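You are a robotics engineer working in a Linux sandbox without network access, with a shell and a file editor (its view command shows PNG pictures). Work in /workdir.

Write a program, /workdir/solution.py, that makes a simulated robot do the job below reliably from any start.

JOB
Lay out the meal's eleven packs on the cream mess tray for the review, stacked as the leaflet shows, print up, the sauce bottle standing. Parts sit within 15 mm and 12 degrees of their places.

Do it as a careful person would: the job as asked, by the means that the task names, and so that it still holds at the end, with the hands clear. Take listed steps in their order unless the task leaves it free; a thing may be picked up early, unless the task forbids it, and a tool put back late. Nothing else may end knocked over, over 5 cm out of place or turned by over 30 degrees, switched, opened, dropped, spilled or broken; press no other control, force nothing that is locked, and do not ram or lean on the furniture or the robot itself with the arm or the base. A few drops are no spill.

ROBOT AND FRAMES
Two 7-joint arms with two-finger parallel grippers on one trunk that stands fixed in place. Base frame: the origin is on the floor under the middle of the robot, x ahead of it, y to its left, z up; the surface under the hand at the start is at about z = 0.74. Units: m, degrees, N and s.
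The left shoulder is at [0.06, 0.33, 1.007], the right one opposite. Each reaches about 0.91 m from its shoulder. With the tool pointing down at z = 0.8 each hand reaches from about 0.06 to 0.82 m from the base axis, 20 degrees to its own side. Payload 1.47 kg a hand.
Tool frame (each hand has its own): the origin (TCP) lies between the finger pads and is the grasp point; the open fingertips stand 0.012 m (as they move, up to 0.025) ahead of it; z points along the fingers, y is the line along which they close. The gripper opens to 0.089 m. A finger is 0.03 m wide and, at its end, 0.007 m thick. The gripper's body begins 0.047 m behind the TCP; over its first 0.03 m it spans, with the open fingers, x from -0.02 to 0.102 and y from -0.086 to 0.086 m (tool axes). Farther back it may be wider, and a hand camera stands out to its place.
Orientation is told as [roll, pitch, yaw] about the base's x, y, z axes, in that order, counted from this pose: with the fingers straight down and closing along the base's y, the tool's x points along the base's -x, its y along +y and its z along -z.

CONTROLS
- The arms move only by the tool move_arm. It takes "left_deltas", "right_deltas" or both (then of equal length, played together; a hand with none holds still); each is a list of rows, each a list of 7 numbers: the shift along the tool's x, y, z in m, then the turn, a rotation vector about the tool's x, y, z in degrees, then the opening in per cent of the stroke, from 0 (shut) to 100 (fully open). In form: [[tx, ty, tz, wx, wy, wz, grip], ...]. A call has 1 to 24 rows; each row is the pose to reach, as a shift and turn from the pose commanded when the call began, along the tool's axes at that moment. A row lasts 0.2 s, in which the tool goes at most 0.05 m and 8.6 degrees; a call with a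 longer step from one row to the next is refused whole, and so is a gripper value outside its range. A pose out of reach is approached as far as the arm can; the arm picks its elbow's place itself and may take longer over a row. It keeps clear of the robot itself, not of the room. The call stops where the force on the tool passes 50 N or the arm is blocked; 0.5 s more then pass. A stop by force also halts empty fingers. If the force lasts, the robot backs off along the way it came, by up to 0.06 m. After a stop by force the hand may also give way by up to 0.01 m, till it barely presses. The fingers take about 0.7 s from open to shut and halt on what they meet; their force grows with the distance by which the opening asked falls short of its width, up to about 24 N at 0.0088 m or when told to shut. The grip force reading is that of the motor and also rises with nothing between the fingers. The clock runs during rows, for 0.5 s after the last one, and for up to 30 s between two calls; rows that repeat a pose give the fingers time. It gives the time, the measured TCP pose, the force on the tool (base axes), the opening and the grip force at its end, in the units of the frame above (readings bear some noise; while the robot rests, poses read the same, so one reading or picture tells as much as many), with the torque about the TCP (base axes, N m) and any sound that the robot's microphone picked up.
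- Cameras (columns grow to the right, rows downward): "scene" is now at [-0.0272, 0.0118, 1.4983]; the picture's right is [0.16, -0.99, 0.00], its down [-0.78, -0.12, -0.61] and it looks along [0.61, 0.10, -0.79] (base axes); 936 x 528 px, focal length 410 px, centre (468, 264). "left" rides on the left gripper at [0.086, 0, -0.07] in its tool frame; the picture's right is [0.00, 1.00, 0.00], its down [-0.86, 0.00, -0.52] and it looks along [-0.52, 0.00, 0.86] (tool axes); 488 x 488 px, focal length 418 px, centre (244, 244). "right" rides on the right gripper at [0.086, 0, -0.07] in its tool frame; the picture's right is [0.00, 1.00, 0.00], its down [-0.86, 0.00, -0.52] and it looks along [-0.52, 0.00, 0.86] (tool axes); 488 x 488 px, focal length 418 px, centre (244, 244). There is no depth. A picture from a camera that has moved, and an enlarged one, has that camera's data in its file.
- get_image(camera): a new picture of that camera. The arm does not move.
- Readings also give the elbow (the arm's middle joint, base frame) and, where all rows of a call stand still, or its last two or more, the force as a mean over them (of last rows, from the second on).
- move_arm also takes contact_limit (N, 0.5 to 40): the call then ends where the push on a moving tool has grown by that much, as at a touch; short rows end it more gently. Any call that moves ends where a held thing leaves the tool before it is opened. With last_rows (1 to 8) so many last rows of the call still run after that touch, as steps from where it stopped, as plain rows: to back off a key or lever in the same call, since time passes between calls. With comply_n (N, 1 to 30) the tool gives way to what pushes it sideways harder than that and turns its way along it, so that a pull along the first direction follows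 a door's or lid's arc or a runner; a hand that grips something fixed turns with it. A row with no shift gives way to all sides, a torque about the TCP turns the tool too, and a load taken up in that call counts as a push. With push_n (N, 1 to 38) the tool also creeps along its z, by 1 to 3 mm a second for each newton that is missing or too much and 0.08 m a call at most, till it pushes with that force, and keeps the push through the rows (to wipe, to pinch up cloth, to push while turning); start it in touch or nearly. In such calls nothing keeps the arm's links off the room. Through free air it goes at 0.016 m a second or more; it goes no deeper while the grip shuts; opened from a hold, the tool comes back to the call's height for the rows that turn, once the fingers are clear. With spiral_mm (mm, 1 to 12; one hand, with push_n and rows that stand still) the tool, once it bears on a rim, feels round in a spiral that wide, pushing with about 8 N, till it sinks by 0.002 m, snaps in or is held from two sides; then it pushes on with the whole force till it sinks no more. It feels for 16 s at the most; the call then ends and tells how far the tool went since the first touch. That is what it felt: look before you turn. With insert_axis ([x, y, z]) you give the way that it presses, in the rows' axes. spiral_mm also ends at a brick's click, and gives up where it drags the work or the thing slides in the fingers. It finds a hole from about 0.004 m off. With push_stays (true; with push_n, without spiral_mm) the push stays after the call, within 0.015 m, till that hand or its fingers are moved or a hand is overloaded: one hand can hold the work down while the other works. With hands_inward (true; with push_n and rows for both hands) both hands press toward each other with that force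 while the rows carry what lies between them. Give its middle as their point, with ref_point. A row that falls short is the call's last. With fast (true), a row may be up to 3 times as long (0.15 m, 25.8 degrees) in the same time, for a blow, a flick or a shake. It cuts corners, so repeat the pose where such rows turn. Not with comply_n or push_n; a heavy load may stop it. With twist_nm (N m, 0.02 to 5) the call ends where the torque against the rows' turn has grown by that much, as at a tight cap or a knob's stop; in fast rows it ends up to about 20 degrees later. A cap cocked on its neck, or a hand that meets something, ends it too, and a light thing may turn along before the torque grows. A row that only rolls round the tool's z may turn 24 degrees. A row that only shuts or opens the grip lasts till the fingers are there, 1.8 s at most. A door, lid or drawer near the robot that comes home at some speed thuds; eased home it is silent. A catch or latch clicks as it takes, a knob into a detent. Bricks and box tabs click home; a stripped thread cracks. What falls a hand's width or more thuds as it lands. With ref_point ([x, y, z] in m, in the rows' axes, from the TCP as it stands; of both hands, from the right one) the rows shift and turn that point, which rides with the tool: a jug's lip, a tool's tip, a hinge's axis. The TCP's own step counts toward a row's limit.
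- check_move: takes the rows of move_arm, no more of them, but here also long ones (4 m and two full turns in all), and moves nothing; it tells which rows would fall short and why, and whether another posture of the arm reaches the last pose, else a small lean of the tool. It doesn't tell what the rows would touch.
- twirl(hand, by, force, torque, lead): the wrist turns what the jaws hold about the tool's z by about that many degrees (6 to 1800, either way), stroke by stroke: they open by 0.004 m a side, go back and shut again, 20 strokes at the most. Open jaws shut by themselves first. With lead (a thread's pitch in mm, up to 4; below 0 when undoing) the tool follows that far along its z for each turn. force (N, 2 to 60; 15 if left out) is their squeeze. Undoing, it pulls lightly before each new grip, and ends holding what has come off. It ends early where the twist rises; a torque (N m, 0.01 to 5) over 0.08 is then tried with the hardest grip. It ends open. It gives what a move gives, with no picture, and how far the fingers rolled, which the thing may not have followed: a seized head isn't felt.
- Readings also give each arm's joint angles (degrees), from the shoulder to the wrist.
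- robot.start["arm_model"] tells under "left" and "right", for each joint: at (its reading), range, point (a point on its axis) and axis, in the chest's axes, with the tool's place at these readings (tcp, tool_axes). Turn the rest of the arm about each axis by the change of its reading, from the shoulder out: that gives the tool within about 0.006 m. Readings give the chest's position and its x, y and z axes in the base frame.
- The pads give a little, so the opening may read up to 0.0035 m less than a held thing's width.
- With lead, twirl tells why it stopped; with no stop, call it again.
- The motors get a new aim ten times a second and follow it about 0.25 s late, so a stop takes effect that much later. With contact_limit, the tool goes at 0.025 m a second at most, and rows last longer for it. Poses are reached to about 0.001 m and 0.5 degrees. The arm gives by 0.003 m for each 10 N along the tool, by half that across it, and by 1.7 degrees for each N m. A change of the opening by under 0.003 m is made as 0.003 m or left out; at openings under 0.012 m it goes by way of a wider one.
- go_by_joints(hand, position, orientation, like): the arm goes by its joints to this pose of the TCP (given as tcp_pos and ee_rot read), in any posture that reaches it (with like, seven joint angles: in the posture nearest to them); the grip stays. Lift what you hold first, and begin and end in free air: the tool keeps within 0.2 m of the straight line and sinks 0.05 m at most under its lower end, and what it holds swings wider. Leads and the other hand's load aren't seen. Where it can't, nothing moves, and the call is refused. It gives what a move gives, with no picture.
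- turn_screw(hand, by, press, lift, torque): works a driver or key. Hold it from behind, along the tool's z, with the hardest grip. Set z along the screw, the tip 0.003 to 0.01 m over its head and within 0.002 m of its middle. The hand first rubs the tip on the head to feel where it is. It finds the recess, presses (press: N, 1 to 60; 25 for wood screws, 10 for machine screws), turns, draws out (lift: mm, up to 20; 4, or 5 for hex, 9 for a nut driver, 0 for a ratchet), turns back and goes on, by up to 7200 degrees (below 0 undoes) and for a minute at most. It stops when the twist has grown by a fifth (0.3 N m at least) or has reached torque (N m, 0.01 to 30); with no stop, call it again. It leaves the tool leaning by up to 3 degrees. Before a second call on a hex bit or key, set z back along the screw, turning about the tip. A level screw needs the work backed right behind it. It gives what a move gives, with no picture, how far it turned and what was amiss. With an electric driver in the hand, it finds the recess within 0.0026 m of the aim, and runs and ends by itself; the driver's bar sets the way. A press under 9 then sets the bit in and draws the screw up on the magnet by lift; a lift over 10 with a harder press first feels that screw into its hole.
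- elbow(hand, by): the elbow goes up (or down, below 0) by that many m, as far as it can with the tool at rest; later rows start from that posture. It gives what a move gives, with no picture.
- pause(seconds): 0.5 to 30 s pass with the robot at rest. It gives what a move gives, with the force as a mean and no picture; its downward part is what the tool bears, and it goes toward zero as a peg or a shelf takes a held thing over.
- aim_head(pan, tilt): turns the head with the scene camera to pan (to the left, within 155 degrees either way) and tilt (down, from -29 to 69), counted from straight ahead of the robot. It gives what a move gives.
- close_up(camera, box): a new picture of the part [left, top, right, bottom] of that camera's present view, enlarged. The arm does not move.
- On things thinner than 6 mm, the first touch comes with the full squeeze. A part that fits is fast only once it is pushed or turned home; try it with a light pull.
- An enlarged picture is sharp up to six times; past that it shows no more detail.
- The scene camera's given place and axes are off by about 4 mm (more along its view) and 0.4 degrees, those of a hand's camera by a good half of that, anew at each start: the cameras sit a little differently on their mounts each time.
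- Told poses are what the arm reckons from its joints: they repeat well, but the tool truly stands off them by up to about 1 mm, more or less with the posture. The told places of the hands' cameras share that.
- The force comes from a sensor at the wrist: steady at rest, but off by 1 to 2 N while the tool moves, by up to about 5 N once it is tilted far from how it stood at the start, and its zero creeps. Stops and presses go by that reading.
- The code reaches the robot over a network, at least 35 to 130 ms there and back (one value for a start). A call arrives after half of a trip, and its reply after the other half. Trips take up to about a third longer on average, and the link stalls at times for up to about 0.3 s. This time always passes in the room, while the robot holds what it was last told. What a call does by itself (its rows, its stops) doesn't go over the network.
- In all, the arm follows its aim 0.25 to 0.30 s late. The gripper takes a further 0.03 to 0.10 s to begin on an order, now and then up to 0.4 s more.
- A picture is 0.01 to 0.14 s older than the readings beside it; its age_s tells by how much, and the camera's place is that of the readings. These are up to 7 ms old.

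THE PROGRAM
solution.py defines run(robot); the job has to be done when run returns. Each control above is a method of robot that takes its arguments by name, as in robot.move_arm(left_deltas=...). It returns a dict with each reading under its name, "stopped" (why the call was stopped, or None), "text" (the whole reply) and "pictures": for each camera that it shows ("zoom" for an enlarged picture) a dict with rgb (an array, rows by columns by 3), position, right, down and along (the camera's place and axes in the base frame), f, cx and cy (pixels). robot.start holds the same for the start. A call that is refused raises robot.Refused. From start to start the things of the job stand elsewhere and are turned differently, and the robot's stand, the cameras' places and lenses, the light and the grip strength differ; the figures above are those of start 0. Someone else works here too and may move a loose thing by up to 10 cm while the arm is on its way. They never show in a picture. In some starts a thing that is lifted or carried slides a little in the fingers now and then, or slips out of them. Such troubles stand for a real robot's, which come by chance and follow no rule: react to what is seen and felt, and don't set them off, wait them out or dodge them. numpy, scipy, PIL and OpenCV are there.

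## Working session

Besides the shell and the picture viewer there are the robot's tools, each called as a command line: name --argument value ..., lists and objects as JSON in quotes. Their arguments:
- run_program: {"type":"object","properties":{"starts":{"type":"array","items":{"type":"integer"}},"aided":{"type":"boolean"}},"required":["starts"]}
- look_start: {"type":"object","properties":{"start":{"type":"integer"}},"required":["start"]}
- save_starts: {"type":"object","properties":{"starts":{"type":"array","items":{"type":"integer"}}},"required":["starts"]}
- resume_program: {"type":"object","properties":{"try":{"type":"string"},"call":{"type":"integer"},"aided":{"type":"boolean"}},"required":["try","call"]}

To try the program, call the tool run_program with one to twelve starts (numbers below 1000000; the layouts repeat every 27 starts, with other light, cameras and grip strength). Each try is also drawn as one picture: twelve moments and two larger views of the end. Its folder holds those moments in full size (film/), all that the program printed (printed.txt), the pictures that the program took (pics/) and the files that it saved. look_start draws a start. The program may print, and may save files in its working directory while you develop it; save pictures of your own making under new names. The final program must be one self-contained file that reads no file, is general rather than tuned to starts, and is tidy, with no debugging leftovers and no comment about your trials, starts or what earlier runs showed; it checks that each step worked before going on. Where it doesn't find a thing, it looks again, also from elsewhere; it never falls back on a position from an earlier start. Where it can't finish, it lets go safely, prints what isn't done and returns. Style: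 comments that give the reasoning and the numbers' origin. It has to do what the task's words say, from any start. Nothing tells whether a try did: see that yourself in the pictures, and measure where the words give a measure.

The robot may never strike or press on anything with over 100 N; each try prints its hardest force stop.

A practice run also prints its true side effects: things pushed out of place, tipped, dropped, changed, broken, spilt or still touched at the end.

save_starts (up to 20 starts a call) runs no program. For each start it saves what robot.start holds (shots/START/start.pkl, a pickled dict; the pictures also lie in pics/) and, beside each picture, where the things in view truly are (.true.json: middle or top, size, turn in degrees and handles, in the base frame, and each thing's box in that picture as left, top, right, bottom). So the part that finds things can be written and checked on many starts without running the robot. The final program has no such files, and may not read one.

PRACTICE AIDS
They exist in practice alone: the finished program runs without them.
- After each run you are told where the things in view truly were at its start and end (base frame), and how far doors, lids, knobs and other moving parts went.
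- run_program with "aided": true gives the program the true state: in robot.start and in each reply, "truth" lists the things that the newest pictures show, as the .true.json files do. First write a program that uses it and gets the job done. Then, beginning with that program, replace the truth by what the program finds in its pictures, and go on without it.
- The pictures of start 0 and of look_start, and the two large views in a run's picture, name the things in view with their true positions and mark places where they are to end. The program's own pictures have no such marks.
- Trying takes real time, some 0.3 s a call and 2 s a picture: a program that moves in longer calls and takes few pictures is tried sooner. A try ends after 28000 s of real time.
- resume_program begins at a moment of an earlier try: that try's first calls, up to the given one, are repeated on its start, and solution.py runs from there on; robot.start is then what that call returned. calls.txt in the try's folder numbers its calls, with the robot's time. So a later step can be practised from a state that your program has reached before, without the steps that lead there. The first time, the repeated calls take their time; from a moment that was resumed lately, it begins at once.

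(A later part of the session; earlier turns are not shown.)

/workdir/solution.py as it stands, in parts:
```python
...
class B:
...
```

View /workdir/dev/v/a.png

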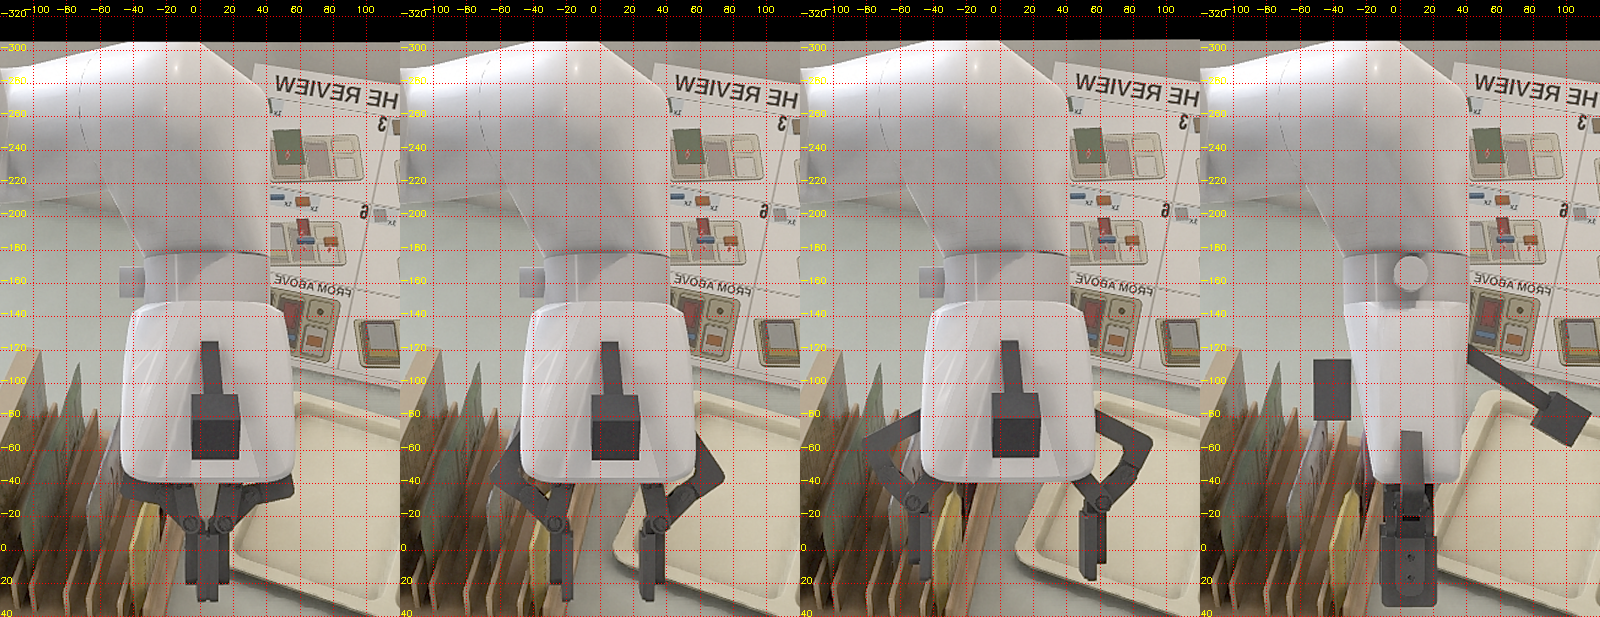

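```bash
cd /workdir
mkdir -p dev/src; cat > dev/src/a_head.py <<'EOF'
"""Lay out the eleven packs of menu 9 on the mess tray, as its leaflet shows."""
import itertools
from collections import namedtuple

import cv2
import numpy as np
from scipy.spatial.transform import Rotation

# ---------------------------------------------------------------------------------------------
# The job. Lengths are in m, angles in degrees, poses are 4 x 4 matrices.
# ---------------------------------------------------------------------------------------------

TABLE = 0.74
TRAY_SIZE = (0.380, 0.230)
TRAY_FLOOR, TRAY_RIM = TABLE + 0.003, TABLE + 0.018
# The four wells at the rim's height as (x from, x to, y from, y to). The tray's x runs toward the
# big well, its y toward the bottle's side; all is scaled off the leaflet's view "from above".
WELLS = ((0.035, 0.176, -0.105, 0.105), (-0.072, 0.027, -0.105, 0.105),
         (-0.173, -0.080, -0.104, 0.012), (-0.173, -0.080, 0.020, 0.104))

# size: along the tray's x and y and upward, as the pack is to lie; place: its middle in the tray's
# frame; on: what carries it. The order is that of the leaflet's steps 2 to 7.
Pack = namedtuple("Pack", "size place on")
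PACKS = {
    "cracker": Pack((0.082, 0.172, 0.016), (-0.0224, 0.0), ()),
    "sachet": Pack((0.074, 0.098, 0.008), (-0.1263, -0.046), ()),
    "stew": Pack((0.118, 0.186, 0.021), (0.1057, 0.0), ()),
    "heater": Pack((0.112, 0.180, 0.008), (0.1057, 0.0), ("stew",)),
    "cake": Pack((0.104, 0.084, 0.014), (0.1057, -0.047), ("heater",)),
    "raisins": Pack((0.104, 0.084, 0.014), (0.1057, 0.047), ("heater",)),
    "sundries": Pack((0.096, 0.124, 0.012), (0.1057, 0.0), ("cake", "raisins")),
    "matches": Pack((0.053, 0.036, 0.016), (-0.1263, -0.046), ("sachet",)),
    "mints": Pack((0.070, 0.018, 0.018), (-0.0224, -0.049), ("cracker",)),
    "jam": Pack((0.050, 0.088, 0.016), (-0.0224, 0.0275), ("cracker",)),
    "bottle": Pack((0.023, 0.023, 0.065), (-0.1263, 0.062), ()),
}

# A rack's x runs across its slots, the way that the packs' print faces. Its slots are 47 mm apart;
# each pack is given with its slot's x and its own place along the slot.
Rack = namedtuple("Rack", "size slots")
RACKS = {
    "small rack": Rack((0.091, 0.190), {"cracker": (-0.0235, 0.0), "sachet": (0.0235, 0.0)}),
    "big rack": Rack((0.185, 0.225), {"stew": (-0.0705, 0.0), "heater": (-0.0235, 0.0),
                                      "sundries": (0.0235, 0.0), "cake": (0.0705, 0.058),
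                                      "raisins": (0.0705, -0.058)}),
}
RACK_FLOOR, RACK_TOP = TABLE + 0.010, TABLE + 0.048

STROKE = 0.089
X, Y, Z = np.eye(3)
TOOL_DOWN = np.diag([-1.0, 1.0, -1.0])


class Setback(Exception):
    """A step didn't go as planned; the pack is looked for again and the step planned anew."""


# ---------------------------------------------------------------------------------------------
# Geometry
# ---------------------------------------------------------------------------------------------

def unit(v):
    return v / np.maximum(np.linalg.norm(v, axis=-1, keepdims=True), 1e-12)


def pose(p=(0, 0, 0), R=None):
    T = np.eye(4)
    T[:3, 3] = p
    if R is not None:
        T[:3, :3] = R
    return T


def turn(axis, angle):
    """The pose that turns about an axis through the origin."""
    return pose(R=Rotation.from_rotvec(np.radians(angle) * np.asarray(axis, float)).as_matrix())


def level(x, y, z, yaw):
    return pose((x, y, z)) @ turn(Z, yaw)


def moved(T, shift):
    return pose(shift) @ T


def inv(T):
    return np.linalg.inv(T)


def carry(T, points):
    return np.asarray(points) @ T[:3, :3].T + T[:3, 3]


def yaw_of(T):
    return np.degrees(np.arctan2(T[1, 0], T[0, 0]))


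def wrap(angle, period=360):
    return (angle + period / 2) % period - period / 2


def apart(A, B):
    """Distance and angle between two poses."""
    cos = (np.trace(A[:3, :3].T @ B[:3, :3]) - 1) / 2
    return np.linalg.norm(A[:3, 3] - B[:3, 3]), np.degrees(np.arccos(np.clip(cos, -1, 1)))


def lean_and_twist(T):
    """Split a tool pose into its lean from straight down (a rotation vector) and a turn about z."""
    axis = np.cross(-Z, T[:3, 2])
    lean = unit(axis) * np.arctan2(np.linalg.norm(axis), -T[2, 2])
    return lean, yaw_of(Rotation.from_rotvec(-lean).as_matrix() @ T[:3, :3] @ TOOL_DOWN)


def between(A, B, step=0.02, step_angle=3.5, long_way=False):
    """Tool poses from A (left out) to B. Lean and twist change apart, as the wrist does it."""
    (lean_a, twist_a), (lean_b, twist_b) = lean_and_twist(A), lean_and_twist(B)
    twist = wrap(twist_b - twist_a)
    if long_way:
        twist -= np.copysign(360, twist)
    angle = abs(twist) + np.degrees(np.linalg.norm(lean_b - lean_a))
    n = int(max(1, np.ceil(apart(A, B)[0] / step - 1e-6), np.ceil(angle / step_angle - 1e-6)))
    s = np.arange(1, n + 1)[:, None] / n
    poses = np.tile(np.eye(4), (n, 1, 1))
    poses[:, :3, 3] = A[:3, 3] + s * (B[:3, 3] - A[:3, 3])
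    poses[:, :3, :3] = (Rotation.from_rotvec(lean_a + s * (lean_b - lean_a)) * Rotation.from_rotvec(
        np.radians(twist_a + s * twist) * Z)).as_matrix() @ TOOL_DOWN
    return list(poses)


def through(keys, **steps):
    return [T for A, B in zip(keys, keys[1:]) for T in between(A, B, **steps)]


def corners(size):
    return np.array(list(itertools.product(*[(-s / 2, s / 2) for s in size])))


def distances(points, boxes):
    """Distance of each point from the nearest of the boxes (pose, size); below 0 inside one."""
    nearest = np.full(points.shape[:-1], np.inf)
    for T, size in boxes:
        out = np.abs((points - T[:3, 3]) @ T[:3, :3]) - np.asarray(size) / 2
        nearest = np.minimum(nearest, np.linalg.norm(np.maximum(out, 0), axis=-1)
                             + np.minimum(out.max(-1), 0))
    return nearest


EOF
cat > dev/src/b_arm.py <<'EOF'
# ---------------------------------------------------------------------------------------------
# The arms
# ---------------------------------------------------------------------------------------------

FINGER_WIDTH, FINGER_END = 0.032, 0.007
# The hand camera in the tool's frame: x is the picture's right, y its down, z its view.
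HAND_CAMERA = pose((0.086, 0, -0.07), np.array([[0, -0.855, -0.518], [1, 0, 0], [0, -0.518, 0.855]]))


def tip_ahead(opening):
    """The fingers swing on links of 55 mm: their tips stand 12 (open) to 25 mm ahead of the TCP."""
    return np.sqrt(0.055 ** 2 - (opening / 2 - 0.009) ** 2) - 0.030


def hand_balls(opening, fingers=True):
    """The hand as balls (x, y, z, radius) in the tool's frame, measured off its outline in the
    scene camera. All but the fingers, which have to come close, are 4 mm larger than life."""
    tip, balls = tip_ahead(opening), []
    for side in (-1, 1):
        if fingers:
            balls += [(x, side * (opening / 2 + 0.0035), tip - z, 0.0035)
                      for x in (-0.013, -0.0045, 0.0045, 0.013) for z in np.arange(0.003, 0.043, 0.0075)]
            balls += [(0, side * (opening / 2 + 0.008), tip - z, 0.006) for z in (0.016, 0.026, 0.036)]
        root = np.array([0, side * (opening / 2 + 0.014), tip - 0.050, 0.012])
        knuckle = np.array([0, side * (0.046 + 0.38 * opening), -0.043 - 0.3 * opening, 0.013])
        balls += list(np.linspace(root, knuckle, 4))
        balls += [(x, side * y, -0.058, 0.015) for x in (-0.014, 0.014) for y in (0.014, 0.041)]
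        balls += [(0, side * 0.024, z, 0.035) for z in (-0.085, -0.108, -0.130)]
    balls += [(0.088, 0, -0.080, 0.027), (0.058, 0, -0.108, 0.016), (-0.043, 0, -0.102, 0.025),
              (0, 0, -0.165, 0.050), (0, 0, -0.205, 0.050), (0, 0, -0.255, 0.058)]
    return np.array(balls)


def load_balls(size, grip):
    """A held pack as balls round its rim; grip is the tool's pose in the pack's frame."""
    radius = min(size) / 2
    grid = [np.linspace(radius - s / 2, s / 2 - radius, int(np.ceil((s - 2 * radius) / 0.015)) + 1)
            for s in size]
    middles = np.array(list(itertools.product(*grid)))
    rim = (np.abs(middles[:, 0]) > grid[0][-1] - 1e-9) | (np.abs(middles[:, 1]) > grid[1][-1] - 1e-9)
    return np.c_[carry(inv(grip), middles[rim]), np.full(rim.sum(), 1.3 * radius)]


def room_round(poses, balls, boxes):
    """The least gap between the balls and the boxes, for each tool pose."""
    poses = np.asarray(poses)
    middles = balls[:, :3] @ poses[:, :3, :3].transpose(0, 2, 1) + poses[:, None, :3, 3]
    return (distances(middles, boxes) - balls[:, 3]).min(1)


class Arm:
    """One arm: its kinematics, for planning, and its moves."""

    def __init__(self, robot, side):
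        self.robot, self.side = robot, side
        self.sign = 1 if side == "left" else -1
        model = robot.start["arm_model"][side]
        chest = pose(robot.start["chest position"], np.array(robot.start["chest axes"]).T)
        self.at, self.limits = np.radians(model["at"]), np.array(model["range"])
        self.points = carry(chest, model["point"])
        self.axes = unit(np.array(model["axis"]) @ chest[:3, :3].T)
        self.tool = chest @ pose(model["tcp"], np.array(model["tool_axes"]).T)
        self.shoulder = self.points[0]
        self.read(robot.start)
        self.aim, self.opening = self.pose, self.width

    def read(self, reply):
        angles = Rotation.from_euler("xyz", reply[self.side + "_ee_rot"], degrees=True)
        self.pose = pose(reply[self.side + "_tcp_pos"], angles.as_matrix() @ TOOL_DOWN)
        self.width = reply[self.side + "_grip_width"]
        self.force = np.array(reply[self.side + "_force"])
        self.joints = np.array(reply[self.side + "_joint angles"])
        self.elbow = np.array(reply[self.side + "_elbow"])

    def forward(self, q):
        """Tool poses, joint points and joint axes for rows of joint angles (radians)."""
        T = np.tile(np.eye(4), (len(q), 1, 1))
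        points, axes = [], []
        for point, axis, angle in zip(self.points, self.axes, (q - self.at).T):
            points.append(T[:, :3, :3] @ point + T[:, :3, 3])
            axes.append(T[:, :3, :3] @ axis)
            K = np.cross(np.eye(3), axis)
            step = np.tile(np.eye(4), (len(q), 1, 1))
            step[:, :3, :3] += np.sin(angle)[:, None, None] * K + (1 - np.cos(angle))[:, None, None] * (K @ K)
            step[:, :3, 3] = point - step[:, :3, :3] @ point
            T = T @ step
        return T @ self.tool, np.stack(points, 1), np.stack(axes, 1)

    def postures(self, poses):
        """Joint angles for each tool pose with the elbow up, the joints' points, and the strain:
        0 well within reach, 1 at the last 9 mm of it or near a joint's stop, more beyond."""
        poses = np.asarray(poses)
        wrist = poses[:, :3, 3] - 0.2 * poses[:, :3, 2] - self.shoulder
        q = np.tile(np.radians([0.0, 5, 0, 105, 0, 65, 0]), (len(poses), 1))
        q[:, 0] = -self.sign * np.arctan2(wrist[:, 1], wrist[:, 0])
        T, _, axes = self.forward(q)
        off = poses[:, :3, :3] @ T[:, :3, :3].transpose(0, 2, 1)
        q[:, 6] = np.arctan2(off[:, 1, 0] - off[:, 0, 1], off[:, 0, 0] + off[:, 1, 1]) * np.sign(axes[:, 6, 2])
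        for _ in range(22):
            T, points, axes = self.forward(q)
            miss = np.c_[poses[:, :3, 3] - T[:, :3, 3], 0.25 * Rotation.from_matrix(
                poses[:, :3, :3] @ T[:, :3, :3].transpose(0, 2, 1)).as_rotvec()]
            J = np.concatenate([np.cross(axes, T[:, None, :3, 3] - points), 0.25 * axes], 2)
            back = J @ np.linalg.inv(J.transpose(0, 2, 1) @ J + 2e-4 * np.eye(6))
            # The spare joint is spent on keeping the two rolls of the arm small.
            ease = -0.3 * (q * (0, 0, 1, 0, 0.5, 0, 0))[..., None]
            step = (ease + back @ (miss[..., None] - J.transpose(0, 2, 1) @ ease))[..., 0]
            q = q + step / np.maximum(1, np.abs(step).max(1, keepdims=True) / 0.5)
            q[:, 3] = np.maximum(q[:, 3], np.radians(26))  # the elbow is straight at 23 degrees
        q = wrap(np.degrees(q))
        stretch = np.linalg.norm(points[:, 5] - self.shoulder, axis=1)  # 0.649 when straight
        to_stop = np.minimum(q - self.limits[:, 0], self.limits[:, 1] - q).min(1)
        strain = np.max([(stretch - 0.60) / 0.04, (45 - to_stop) / 35, np.zeros(len(q))], 0)
        return q, points, np.where(np.linalg.norm(miss, axis=1) < 0.003, strain, 9.0)

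    def survey(self, poses, balls, boxes):
        """Joint angles, strain and the least gap to the boxes, the forearm included, per pose."""
        q, points, strain = self.postures(poses)
        forearm = np.linspace(points[:, 5], points[:, 3], 5, axis=1)
        gap = np.minimum(room_round(poses, balls, boxes), distances(forearm, boxes).min(1) - 0.07)
        return q, strain, gap

    def route(self, start, roll, goal, balls, boxes):
        """Free poses from start to goal, and the last joint's angle there (roll at the start)."""
        (q, _), (strain, _), gaps = self.survey([start, goal], balls, boxes)
        roll_offset = roll - q[6] - wrap(roll - q[6])
        need = min(0.022, gaps.min() - 0.002)
        for pull, height, long_way in itertools.product((0, 0.06, 0.15), (0, 0.90, 0.96, 1.02, 1.08), (False, True)):
            above = [moved(T, Z * max(0, height - T[2, 3]) + pull * unit((self.shoulder - T[:3, 3]) * (1, 1, 0)))
                     for T in (start, goal)]
            poses = between(start, above[0]) + between(*above, long_way=long_way) + between(above[1], goal)
            q, strains, gap = self.survey(poses, balls, boxes)
            rolls = np.unwrap(q[:, 6], period=360) + roll_offset
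            # A start near the last joint's stop is no obstacle if the path leads away from it.
            at_stop = np.logical_and.accumulate((np.abs(rolls) > 160) & (np.abs(rolls) < abs(rolls[0]) + 8))
            if (gap.min() >= need and np.all((strains <= max(1.1, min(strain, 1.3))) | (at_stop & (strains < 9)))
                    and np.all((np.abs(rolls) < 170) | at_stop) and np.abs(np.diff(q[:, :6], axis=0)).max(initial=0) < 30):
                return poses, rolls[-1]
        return None, None

    def play(self, poses, opening=None, **options):
        """Run one row per pose. Gives the reason if the robot stopped the call."""
        self.opening = self.opening if opening is None else opening
        grip = float(np.clip(100 * self.opening / STROKE, 0, 100))
        for first in range(0, len(poses), 24):
            rows = [inv(self.aim) @ T for T in poses[first:first + 24]]
            reply = self.robot.move_arm(**{self.side + "_deltas": [
                [*map(float, T[:3, 3]), *map(float, Rotation.from_matrix(T[:3, :3]).as_rotvec(degrees=True)), grip]
                for T in rows]}, **options)
            self.read(reply)
            # Rows count from the commanded pose, which after a stop is where the tool got to.
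            self.aim = self.aim @ rows[-1]
            distance, angle = apart(self.aim, self.pose)
            if reply["stopped"] or distance > 0.004 or angle > 2:
                self.aim = self.pose
            if reply["stopped"] or distance > 0.015 or angle > 6:
                return reply["stopped"] or "the arm fell short"
        return None

    def go(self, keys, opening=None, step=0.04, **options):
        """Move in straight lines through the key poses; a stop is a setback."""
        stopped = self.play(through([self.aim] + keys, step=step, step_angle=7), opening, **options)
        if stopped:
            raise Setback(stopped)

    def feel(self, goal, force=2.0, step=0.004):
        """Move slowly toward a pose and tell whether the hand met something on the way."""
        return bool(self.play(between(self.aim, goal, step=step), contact_limit=force))

    def set_opening(self, opening):
        self.play([self.aim] * 2, opening)

    def travel(self, goal, boxes, opening=None, load=None):
        """Go to a pose on a path that keeps the hand and its load clear of the boxes."""
        balls = hand_balls(self.width)
        if opening is not None:
            balls = np.r_[balls, hand_balls(opening)]
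        if load is not None:
            balls = np.r_[balls, load]
        poses, _ = self.route(self.aim, self.joints[6], goal, balls, boxes)
        if poses is None:
            raise Setback("no free path")
        stopped = self.play(poses[(len(poses) - 1) % 2::2], opening)
        if stopped:
            raise Setback(stopped)


EOF
cat > dev/t_ik.py <<'EOF'
import pickle,time,sys
exec(open('/workdir/dev/src/a_head.py').read()); exec(open('/workdir/dev/src/b_arm.py').read())
class Rb: pass
r=Rb(); r.start=pickle.load(open('/workdir/shots/0/start.pkl','rb'))
np.set_printoptions(precision=1,suppress=True,linewidth=150)
for side in('left','right'):
    a=Arm(r,side); s=a.sign
    P=[a.pose, pose((.35,s*.5,1.05),TOOL_DOWN), level(.78,s*.33,.77,180)@pose(R=TOOL_DOWN), pose((.89,s*.33,.77))@turn(Y,-50)@turn(Z,180)@pose(R=TOOL_DOWN),
       pose((.33,-.04*-s,.83))@turn(Y,-45)@turn(Z,90)@pose(R=TOOL_DOWN),pose((.6,0,.83))@turn(X,-45*s)@turn(Z,180)@pose(R=TOOL_DOWN)]
    t=time.time(); q,pts,st=a.postures(P); print(time.time()-t); print(a.joints); print(np.c_[q,st])
EOF
python3 dev/t_ik.py
```

```text
0.03594374656677246
[  33.5  -11.   -26.7  121.5   -5.2   68.4 -170.8]
[[   4.8   -9.7   -0.   121.5   -0.    68.2 -175.2    1.3]
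 [ -30.4  -27.9    0.   129.6   -0.    78.3  149.6    0.6]
 [  -0.    71.3    0.    37.     0.    71.7   -0.     1.1]
 [  -0.    70.4    0.    64.1    0.    -4.6   -0.     0.2]
 [  58.9   -3.3    1.6  153.7  -85.4   38.1   45.6    0.5]
 [   6.5   35.6   17.5  101.9   54.2   40.5  -22.2    0. ]]
0.03132057189941406
[  20.8    4.8   16.3  106.7   -1.5   68.7 -142.5]
[[  36.5    4.7   -0.   106.6   -0.    68.8 -143.5    0.4]
 [ -30.3  -27.9    0.   129.6   -0.    78.3  149.7    0.6]
 [   0.    71.7   -0.    36.4   -0.    71.9    0.     1.1]
 [   0.    70.5   -0.    64.     0.    -4.5    0.     0.2]
 [  58.9   -3.3    1.6  153.6  -85.4   38.1 -134.4    0.5]
 [   6.6   35.7   17.5  101.8   54.1   40.5  -22.1    0. ]]
```

```bash
cd /workdir; cat > dev/src/c_world.py <<'EOF'
# ---------------------------------------------------------------------------------------------
# What is known of the table
# ---------------------------------------------------------------------------------------------

LEAFLET_WIDTH, LEAFLET_LENGTH, LEAFLET_LEAN = 0.42, 0.305, 30


def slot_pose(rack, name):
    """A pack as it stands in its rack, in the rack's frame: its x points down, its z is the print."""
    x, y = RACKS[rack].slots[name]
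    return pose((x, y, RACK_FLOOR - TABLE + PACKS[name].size[0] / 2)) @ turn(Y, 90)


def tray_walls():
    """The tray's rim and ribs as boxes in its frame. The walls slope, so they are taken 4 mm wider."""
    big, middle, small, _ = WELLS
    x, y = TRAY_SIZE[0] / 2, TRAY_SIZE[1] / 2
    spans = [(-x, x, -y, big[2]), (-x, x, big[3], y), (-x, small[0], -y, y), (small[1], middle[0], -y, y),
             (middle[1], big[0], -y, y), (big[1], x, -y, y), (small[0], small[1], small[3], WELLS[3][2])]
    height = TRAY_RIM - TABLE
    return [(pose(((a + b) / 2, (c + d) / 2, height / 2)), (b - a + 0.008, d - c + 0.008, height))
            for a, b, c, d in spans]


class World:
    """The pose of each thing. Packs have theirs at their middle, the rest on the table's top."""

    def __init__(self):
        self.at = {}

    def rest_height(self, name):
        """Height of the face that a pack is to lie on."""
        below = PACKS[name].on
        return self.rest_height(below[0]) + PACKS[below[0]].size[2] if below else TRAY_FLOOR

    def goal(self, name):
        pack = PACKS[name]
        return self.at["tray"] @ pose((*pack.place, self.rest_height(name) + pack.size[2] / 2 - TABLE))

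    def error(self, name):
        """How far a pack is from its place, and by what angle. The leaflet's drawings carry no
        print, so a pack may lie either way round, and the bottle at any turn."""
        off = inv(self.goal(name)) @ self.at[name]
        tilt = np.degrees(np.arccos(np.clip(off[2, 2], -1, 1)))
        return np.linalg.norm(off[:3, 3]), tilt if name == "bottle" else max(tilt, abs(wrap(yaw_of(off), 180)))

    def boxes(self, without=(), open_wells=False):
        """All that the hands must keep clear of, as (pose, size)."""
        boxes = [(pose((0.7, 0, TABLE - 0.05)), (1.2, 2.4, 0.1))]
        for name, T in self.at.items():
            if name in without:
                continue
            if name in PACKS:
                boxes.append((T, PACKS[name].size))
            elif name in RACKS:
                boxes.append((T @ pose(Z * (RACK_TOP - TABLE) / 2), (*RACKS[name].size, RACK_TOP - TABLE)))
            elif name == "tray" and open_wells:
                boxes.append((T, (*TRAY_SIZE, 2 * (TRAY_FLOOR - TABLE))))
                boxes += [(T @ part, size) for part, size in tray_walls()]
            elif name == "tray":
                boxes.append((T, (*TRAY_SIZE, 2 * (TRAY_RIM - TABLE))))
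            elif name == "leaflet":
                # Its frame is at the middle of its foot, x into the sheet; behind it is the wall.
                boxes.append((T @ turn(Y, LEAFLET_LEAN) @ pose((0.045, 0, LEAFLET_LENGTH / 2)),
                              (0.10, LEAFLET_WIDTH + 0.01, LEAFLET_LENGTH + 0.01)))
                boxes.append((T @ pose((0.30, 0, 0)), (0.2, 3.0, 2.0)))
        return boxes


EOF
cat > dev/src/e_plan.py <<'EOF'
# ---------------------------------------------------------------------------------------------
# Planning grips and put-downs
# ---------------------------------------------------------------------------------------------

# grip: the tool's pose in the pack's frame; width: the pack's between the fingers; opening: that of
# the fingers on their way in; goal: where the pack is to end.
Plan = namedtuple("Plan", "cost arm grip width opening goal")
Lowering = namedtuple("Lowering", "cost touch opened down out opening")
BITE = 0.003          # the TCP this far inside a pack's edge puts 28 mm of the pads on it
STAND_OFF = 0.085     # from here the hand camera sees the whole of what the fingers go for
OUT_OF_SLOT = 0.055   # the racks' walls are 38 mm high


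def backed(T, by):
    return T @ pose((0, 0, -by))


def edge_grip(name, side, skew):
    """A pinch on the faces of a standing pack, at the middle of its upper edge."""
    R = np.array([np.cross(side * Z, X), side * Z, X]).T
    return pose((BITE - PACKS[name].size[0] / 2, 0, 0)) @ turn(Z, skew) @ pose(R=R)


def lowering(name, goal, grip, boxes):
    """The gentlest free way to lay a pinched pack flat, or None.

    The hand is too thick to hold a pack level just over the tray. So the pack's far edge is set
    down first, at a slope; the fingers part; the lower one, on which the near edge now rests, sinks
    almost to the support and is drawn out. At 45 degrees the pad (friction near 1) then neither
    pushes nor drags the pack. Where a rack stands behind the hand, the finger has to be steeper.
    """
    length, _, thick = PACKS[name].size
    opening = thick + 0.026
    edge = pose((-length / 2, 0, -thick / 2))
    finger = pose((0, 0, (opening - thick) / 2)) @ grip @ pose((0, 0, tip_ahead(thick) - tip_ahead(opening)))
    overlap = length / 2 + carry(grip, Z * tip_ahead(thick))[0]
    support = goal[2, 3] - thick / 2
    balls = hand_balls(opening)

    def sloped(slope, ahead):
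        rad = np.radians(slope)
        return goal @ pose((ahead, 0, length / 2 * np.sin(rad) + thick / 2 * (np.cos(rad) - 1))) @ turn(Y, slope)

    def under(slope, ahead, steep, lap):
        return sloped(slope, ahead) @ edge @ turn(Y, steep - slope) @ inv(edge) @ pose((lap - overlap, 0, 0)) @ finger

    options = [((steep - 45) / 12 + (first - 45) / 20 + spare / 0.008 + (25 - flatter) / 50, first, steep, spare, flatter)
               for first in (45, 55) for steep in (45, 51, 57, 63, 69, 75) if steep >= first
               for spare in (0, 0.008, 0.018) for flatter in (25, 0)]
    for cost, first, steep, spare, flatter in sorted(options):
        # The far edge lands 12 mm short of its place, safely on the support, and slides the rest.
        rad = np.radians(first)
        ahead = length / 2 * (1 - np.cos(rad)) + thick / 2 * np.sin(rad) - 0.012
        lap = min(0.012, overlap)
        lowest = (carry(under(0, 0, steep, lap), balls[:, :3])[:, 2] - balls[:, 3]).min()
        last = np.degrees(np.arcsin(min(0.7, (max(support, TRAY_RIM) + 0.003 + spare - lowest) / length)))
        down = [under(*values) for values in np.linspace((first - 4, ahead, first, overlap), (last, 0, steep, lap), 8)]
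        way = goal[:3, :3] @ carry(turn(Y, steep - flatter), -X)
        out = [moved(down[-1], way * by) for by in np.arange(0.005, 0.026, 0.005)]
        out += [moved(out[-1], Z * by) for by in (0.02, 0.045, 0.07)]
        touch = sloped(first, ahead) @ grip
        if min(room_round(down + out, balls, boxes).min(), room_round([touch], hand_balls(thick), boxes)[0]) > 0.002:
            return Lowering(cost, touch, down[0], down[1:], out, opening)
    return None


def rack_plans(world, arms, name):
    """Ways to take a standing pack and lay it in its place, the best first."""
    thick = PACKS[name].size[2]
    at, boxes = world.at[name], world.boxes(without=(name,))
    opening, plans = thick + 0.022, []
    for side, skew, half in itertools.product((1, -1), (0, 12, -12, 25, -25, 38, -38), (0, 180)):
        grip, goal = edge_grip(name, side, skew), world.goal(name) @ turn(Z, half)
        take = [backed(at @ grip, STAND_OFF), at @ grip, moved(at @ grip, Z * OUT_OF_SLOT)]
        way = lowering(name, goal, grip, boxes)
        if way is None or room_round(take, hand_balls(opening), boxes).min() < 0.002:
            continue
        poses = take + [moved(way.touch, Z * 0.04), way.touch, way.down[-1], way.out[-1]]
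        for arm in arms:
            _, strain, gap = arm.survey(poses, hand_balls(thick), boxes)
            if strain.max() <= 1 and gap.min() > 0:
                plans.append(Plan(way.cost + abs(skew) / 15 + 2 * strain.max() ** 2, arm, grip, thick, opening, goal))
    return sorted(plans, key=lambda plan: plan.cost)


def side_grips(name):
    """Grips on the sides of a pack that lies flat (or of the standing bottle), as (cost, grip,
    width). Far from the shoulder the tool has to lean, which it does about the line of closing."""
    size = PACKS[name].size
    for yaw in range(0, 360, 15 if name == "bottle" else 90):
        width, length = (size[0], size[1]) if yaw % 180 == 90 else (size[1], size[0])
        if width > STROKE - 0.004:
            continue
        for lean in (0, 15, -15, 30, -30, 42, -42, 52, -52):
            rad = np.radians(lean)
            reach = tip_ahead(width) * np.cos(rad) + FINGER_WIDTH / 2 * abs(np.sin(rad))
            # The fingers' lowest corner stays 2.5 mm over the pack's underside; on the bottle it
            # stays 12 mm over it, at its full width below the shoulder.
            height = reach - size[2] / 2 + (0.012 if name == "bottle" else 0.0025)
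            short = tip_ahead(width) * np.sin(rad) * (0.6 if name == "bottle" else 1)
            grip = turn(Z, yaw) @ pose((short, 0, height)) @ turn(Y, lean) @ pose(R=TOOL_DOWN)
            yield (abs(lean) / 25) ** 2 + width / 0.06 + (width > length), grip, width


def way_in(T):
    """The poses by which the hand comes to a grip or leaves it: the last 15 mm are upright."""
    over = moved(T, Z * 0.015)
    return [backed(over, STAND_OFF - 0.015), over, T]


def workable(arm, poses, opening, boxes):
    """The strain of coming to each of the poses with the fingers that far open; 9 if it isn't free."""
    keys = [T for goal in poses for T in way_in(goal)]
    _, strain, gap = arm.survey(keys, hand_balls(opening), boxes)
    return np.where(gap > 0.0005, strain, 9).reshape(-1, 3).max(1)


def side_plans(world, arms, name, at, goals):
    """Ways to take a pack by its sides and set it on one of the goals, the best first."""
    boxes, plans = world.boxes(without=(name,), open_wells=True), []
    for (width,), grips in itertools.groupby(sorted(side_grips(name), key=lambda g: g[2]), key=lambda g: g[2:]):
        grips, opening = list(grips), min(STROKE, width + 0.02)
        for arm in arms:
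            taking = workable(arm, [at @ grip for _, grip, _ in grips], opening, boxes)
            pairs = [(cost + 2 * strain ** 2, grip, goal) for (cost, grip, _), strain in zip(grips, taking)
                     if strain <= 1.15 for goal in goals]
            pairs = sorted(pairs, key=lambda pair: pair[0])[:600]
            if pairs:
                setting = workable(arm, [goal @ grip for _, grip, goal in pairs], min(STROKE, width + 0.012), boxes)
                plans += [Plan(cost + 2 * strain ** 2, arm, grip, width, opening, goal)
                          for (cost, grip, goal), strain in zip(pairs, setting) if strain <= 1]
    return sorted(plans, key=lambda plan: plan.cost)


def turned_goals(name, goal):
    return [goal @ turn(Z, yaw) for yaw in range(0, 360, 30 if name == "bottle" else 180)]


def free_spots(world, name):
    """Places on the bare table, within easy reach, where a pack can wait for a better grip."""
    spots = np.array([(x, y, TABLE + 0.015) for x in np.arange(0.34, 0.61, 0.04) for y in np.arange(-0.30, 0.46, 0.04)])
    room = distances(spots, world.boxes(without=(name,))[1:])
    return spots[room > 0.055 + max(PACKS[name].size[:2]) / 2, :2]


def relay_plans(world, arms, name):
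    """Ways to bring a pack to a free spot from which one of the hands can place it well."""
    spots, ways = free_spots(world, name), []
    goal, height = world.goal(name), TABLE + PACKS[name].size[2] / 2
    for arm in arms:
        nearest = spots[np.argsort(np.linalg.norm(spots - (0.42, 0.12 * arm.sign), axis=1))[:1]]
        for x, y in nearest:
            second = side_plans(world, [arm], name, level(x, y, height, yaw_of(goal)), turned_goals(name, goal))
            first = side_plans(world, arms, name, world.at[name], [level(x, y, height, yaw) for yaw in range(0, 360, 30)])
            if second:
                ways += [plan._replace(cost=plan.cost + second[0].cost + 1) for plan in first[:10]]
    return sorted(ways, key=lambda plan: plan.cost)


EOF
cat > dev/common.py <<'EOF'
import pickle,time,sys,json,glob,os
for f in sorted(glob.glob('/workdir/dev/src/*.py')): exec(compile(open(f).read(),f,'exec'))
exec(open('/workdir/dev/truthlib.py').read())
np.set_printoptions(precision=3,suppress=True,linewidth=170)
class Rb: pass
def layout(s):
    r=Rb(); r.start=pickle.load(open(f'/workdir/shots/{s}/start.pkl','rb'))
    T=[]
    for c in ['scene','left','right']: T+=json.load(open(f'/workdir/shots/{s}/pics/000_{c}.true.json'))['things']
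    w=World(); w.at=from_truth(T)
    return r,w
EOF
cat > dev/truthlib.py <<'EOF'
TRUE_NAMES={'mess tray':'tray','stew carton':'stew','heater sleeve':'heater','raisin pouch':'raisins','cake pouch':'cake','sundries pack':'sundries','cracker pouch':'cracker','jam pouch':'jam','mint roll':'mints','orange drink sachet':'sachet','match box':'matches','mini sauce bottle':'bottle','layout leaflet':'leaflet'}
def true_name(t): return TRUE_NAMES.get(t['name']) or ('big rack' if t['size'][0]>.1 else 'small rack')
def from_truth(things,old=None):
    T={true_name(t):t for t in things}; at=dict(old or {})
    for n,t in T.items():
        x,y,z=t['centre']
        if n=='tray': at[n]=level(x,y,TABLE,t['yaw'])
        elif n=='leaflet': at[n]=level(x,y,TABLE,t['yaw']+90)@pose((-.0965,0,0))
        elif n in RACKS: at[n]=level(x,y,TABLE,t['yaw']+(180 if n=='big rack' else 0))
    for rn,rack in RACKS.items():
        first=list(rack.slots)[0]
        if rn not in at and first in T:
            at[rn]=level(*T[first]['centre'][:2],TABLE,T[first]['yaw']+(180 if rn=='big rack' else 0))@pose((-rack.slots[first][0],0,0))
    for n,t in T.items():
        if n not in PACKS: continue
        rn=[r for r in RACKS if n in RACKS[r].slots]
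        if rn and t['tilt']>80 and t['tilt']<100 and rn[0] in at:
            at[n]=pose(t['centre'],(at[rn[0]]@slot_pose(rn[0],n))[:3,:3])
        else: at[n]=level(*t['centre'],t['yaw'])@turn(Y,t['tilt'] if t['tilt']>60 else 0)
    if 'leaflet' not in at: at['leaflet']=level(at['tray'][0,3]*0+.80,at['big rack'][1,3]+.24,TABLE,2)
    return at
EOF
cat > dev/t_plan.py <<'EOF'
exec(open('/workdir/dev/common.py').read())
for s in (map(int,sys.argv[1:]) if sys.argv[1:] else range(27)):
    r,w=layout(s); arms=[Arm(r,'left'),Arm(r,'right')]; out=[]; t0=time.time()
    for n in PACKS:
        if any(n in k.slots for k in RACKS.values()):
            P=rack_plans(w,arms,n)
            if P:
                p=P[0]; way=lowering(n,p.goal,p.grip,w.boxes(without=(n,)))
                out.append('%s%.1f/%.1f'%(p.arm.side[0],p.cost,way.cost))
            else: out.append('NONE')
        else:
            P=side_plans(w,arms,n,w.at[n],turned_goals(n,w.goal(n)))
            o='%s%.1f'%(P[0].arm.side[0],P[0].cost) if P else 'none'
            if not P or P[0].cost>4:
                Q=relay_plans(w,arms,n); o+='(%.1f)'%Q[0].cost if Q else '(NONE)'
            out.append(o)
        w.at[n]=w.goal(n)
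    print(s,' '.join(out),'%.0fs'%(time.time()-t0),flush=True)
EOF
python3 dev/t_plan.py
```

```text
0 l0.0/0.0 l0.0/0.0 r1.7/0.0 r1.7/0.0 l0.0/0.0 r0.0/0.0 r0.0/0.0 l4.1(5.7) l0.5 l0.8 l0.4 19s
1 l0.9/0.0 l0.0/0.0 r0.0/0.0 r0.0/0.0 r0.0/0.0 r0.0/0.0 r0.0/0.0 l1.0 r0.3 l0.8 l0.7 15s
2 l0.6/0.0 l0.9/0.0 r0.1/0.0 r0.2/0.0 r0.6/0.0 r0.0/0.0 r0.1/0.0 r0.6 l0.3 l2.1 l3.9 19s
3 l0.8/0.0 l0.9/0.0 r0.8/0.0 r0.8/0.0 r0.0/0.0 r1.5/0.0 r0.8/0.0 l0.6 l0.6 l0.8 l2.6 15s
4 l0.1/0.0 l1.0/0.0 r1.9/0.0 r2.1/0.0 r1.7/0.0 r2.7/0.0 r2.4/0.0 none(NONE) l0.3 l0.8 l0.4 21s
5 l1.9/0.0 l3.2/0.0 r0.9/0.0 r1.1/0.0 r1.1/0.0 r1.1/0.0 r1.4/0.0 none(NONE) l0.3 l1.2 l2.0 21s
6 l0.0/0.0 l0.0/0.0 r4.5/2.5 r3.0/3.0 r1.7/0.0 r0.4/0.0 r0.0/0.0 l2.2 l3.7 l1.2 l0.4 26s
7 l0.5/0.0 l0.7/0.0 r0.5/0.0 r0.4/0.0 l0.0/0.0 r0.7/0.0 r0.3/0.0 l2.3 l1.8 l0.8 l0.4 15s
8 l0.3/0.0 l0.6/0.0 r0.8/0.0 r0.8/0.0 r1.8/1.0 r0.8/0.0 r0.8/0.0 l0.6 none(NONE) l0.8 l0.7 31s
9 l0.0/0.0 l0.1/0.0 r3.5/1.0 r3.0/3.0 r1.0/1.0 r0.0/0.0 r0.0/0.0 l0.6 r0.3 l0.8 l0.4 20s
10 l0.3/0.0 l0.0/0.0 r0.0/0.0 r0.0/0.0 r0.5/0.0 r0.0/0.0 r0.0/0.0 l0.9 l0.3 l0.8 l5.8(7.1) 17s
11 l0.8/0.0 l0.5/0.0 r1.2/0.0 r1.3/0.0 r0.8/0.0 r1.3/0.0 r1.6/0.0 l0.8 l0.3 l0.9 l1.8 13s
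12 l1.0/0.0 l0.6/0.0 r2.7/0.0 r1.8/0.0 r0.9/0.0 r1.7/0.0 r1.4/0.0 l0.6 l5.0(6.5) l0.8 l0.6 25s
13 l0.0/0.0 l0.0/0.0 r0.9/0.0 r1.0/0.0 r0.2/0.0 r0.0/0.0 r0.0/0.0 l0.6 r0.3 l1.2 l1.8 15s
14 l2.0/0.0 l0.9/0.0 r0.6/0.0 r0.9/0.0 r0.9/0.0 r2.5/0.0 r1.3/0.0 l1.3 l0.7 none(NONE) l2.2 16s
15 l1.0/0.0 l1.5/0.0 r1.0/0.0 r1.0/0.0 r0.6/0.0 r1.2/0.0 r1.5/0.0 l2.4 l0.3 l0.8 l0.7 15s
16 l1.6/0.0 l0.9/0.0 r0.3/0.0 r0.5/0.0 r0.8/0.0 r1.0/0.0 r0.8/0.0 l0.6 l3.7 l0.8 l0.4 21s
17 l0.0/0.0 l0.0/0.0 r2.5/2.5 r2.0/2.0 r0.6/0.0 r0.9/0.0 r0.3/0.0 l0.6 l3.6 l1.2 l4.0(5.8) 21s
18 l1.6/0.0 l1.7/0.0 r0.0/0.0 r0.0/0.0 r0.0/0.0 r0.0/0.0 r0.0/0.0 l3.4 l0.7 l0.8 l0.4 21s
19 NONE NONE r1.6/0.0 r1.7/0.0 r0.9/0.0 r2.6/0.0 r1.5/0.0 l3.9 r0.3 l2.7 r1.8 19s
20 l0.8/0.0 l0.6/0.0 r1.4/0.0 r1.6/0.0 r1.1/0.0 NONE r1.9/0.0 l0.7 l0.3 l0.8 l2.1 12s
21 l0.0/0.0 l1.0/0.0 r0.9/0.0 r0.9/0.0 r0.2/0.0 r0.0/0.0 r0.0/0.0 l2.0 l0.3 r1.2 l0.7 14s
22 l0.3/0.0 l0.0/0.0 r0.9/0.0 r0.6/0.0 l0.0/0.0 r0.3/0.0 r0.3/0.0 l0.6 l0.3 l0.8 l0.5 13s
23 l0.0/0.0 l0.0/0.0 r0.0/0.0 r0.0/0.0 r0.8/0.0 r0.2/0.0 r0.0/0.0 l1.0 l1.0 l2.3 l0.7 14s
24 l1.2/0.0 l0.7/0.0 r1.0/0.0 r1.1/0.0 r0.8/0.0 r1.8/0.0 r1.2/0.0 l0.6 l0.3 l4.6(6.8) none(NONE) 35s
25 l0.0/0.0 l1.5/1.5 r1.0/1.0 r1.0/1.0 r1.0/1.0 r0.0/0.0 r0.0/0.0 l0.6 l3.3 l1.2 l0.7 14s
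26 l0.0/0.0 l0.0/0.0 r1.0/1.0 r0.5/0.5 r0.0/0.0 r0.9/0.0 r0.0/0.0 l1.0 l0.5 l0.8 l0.4 12s
```

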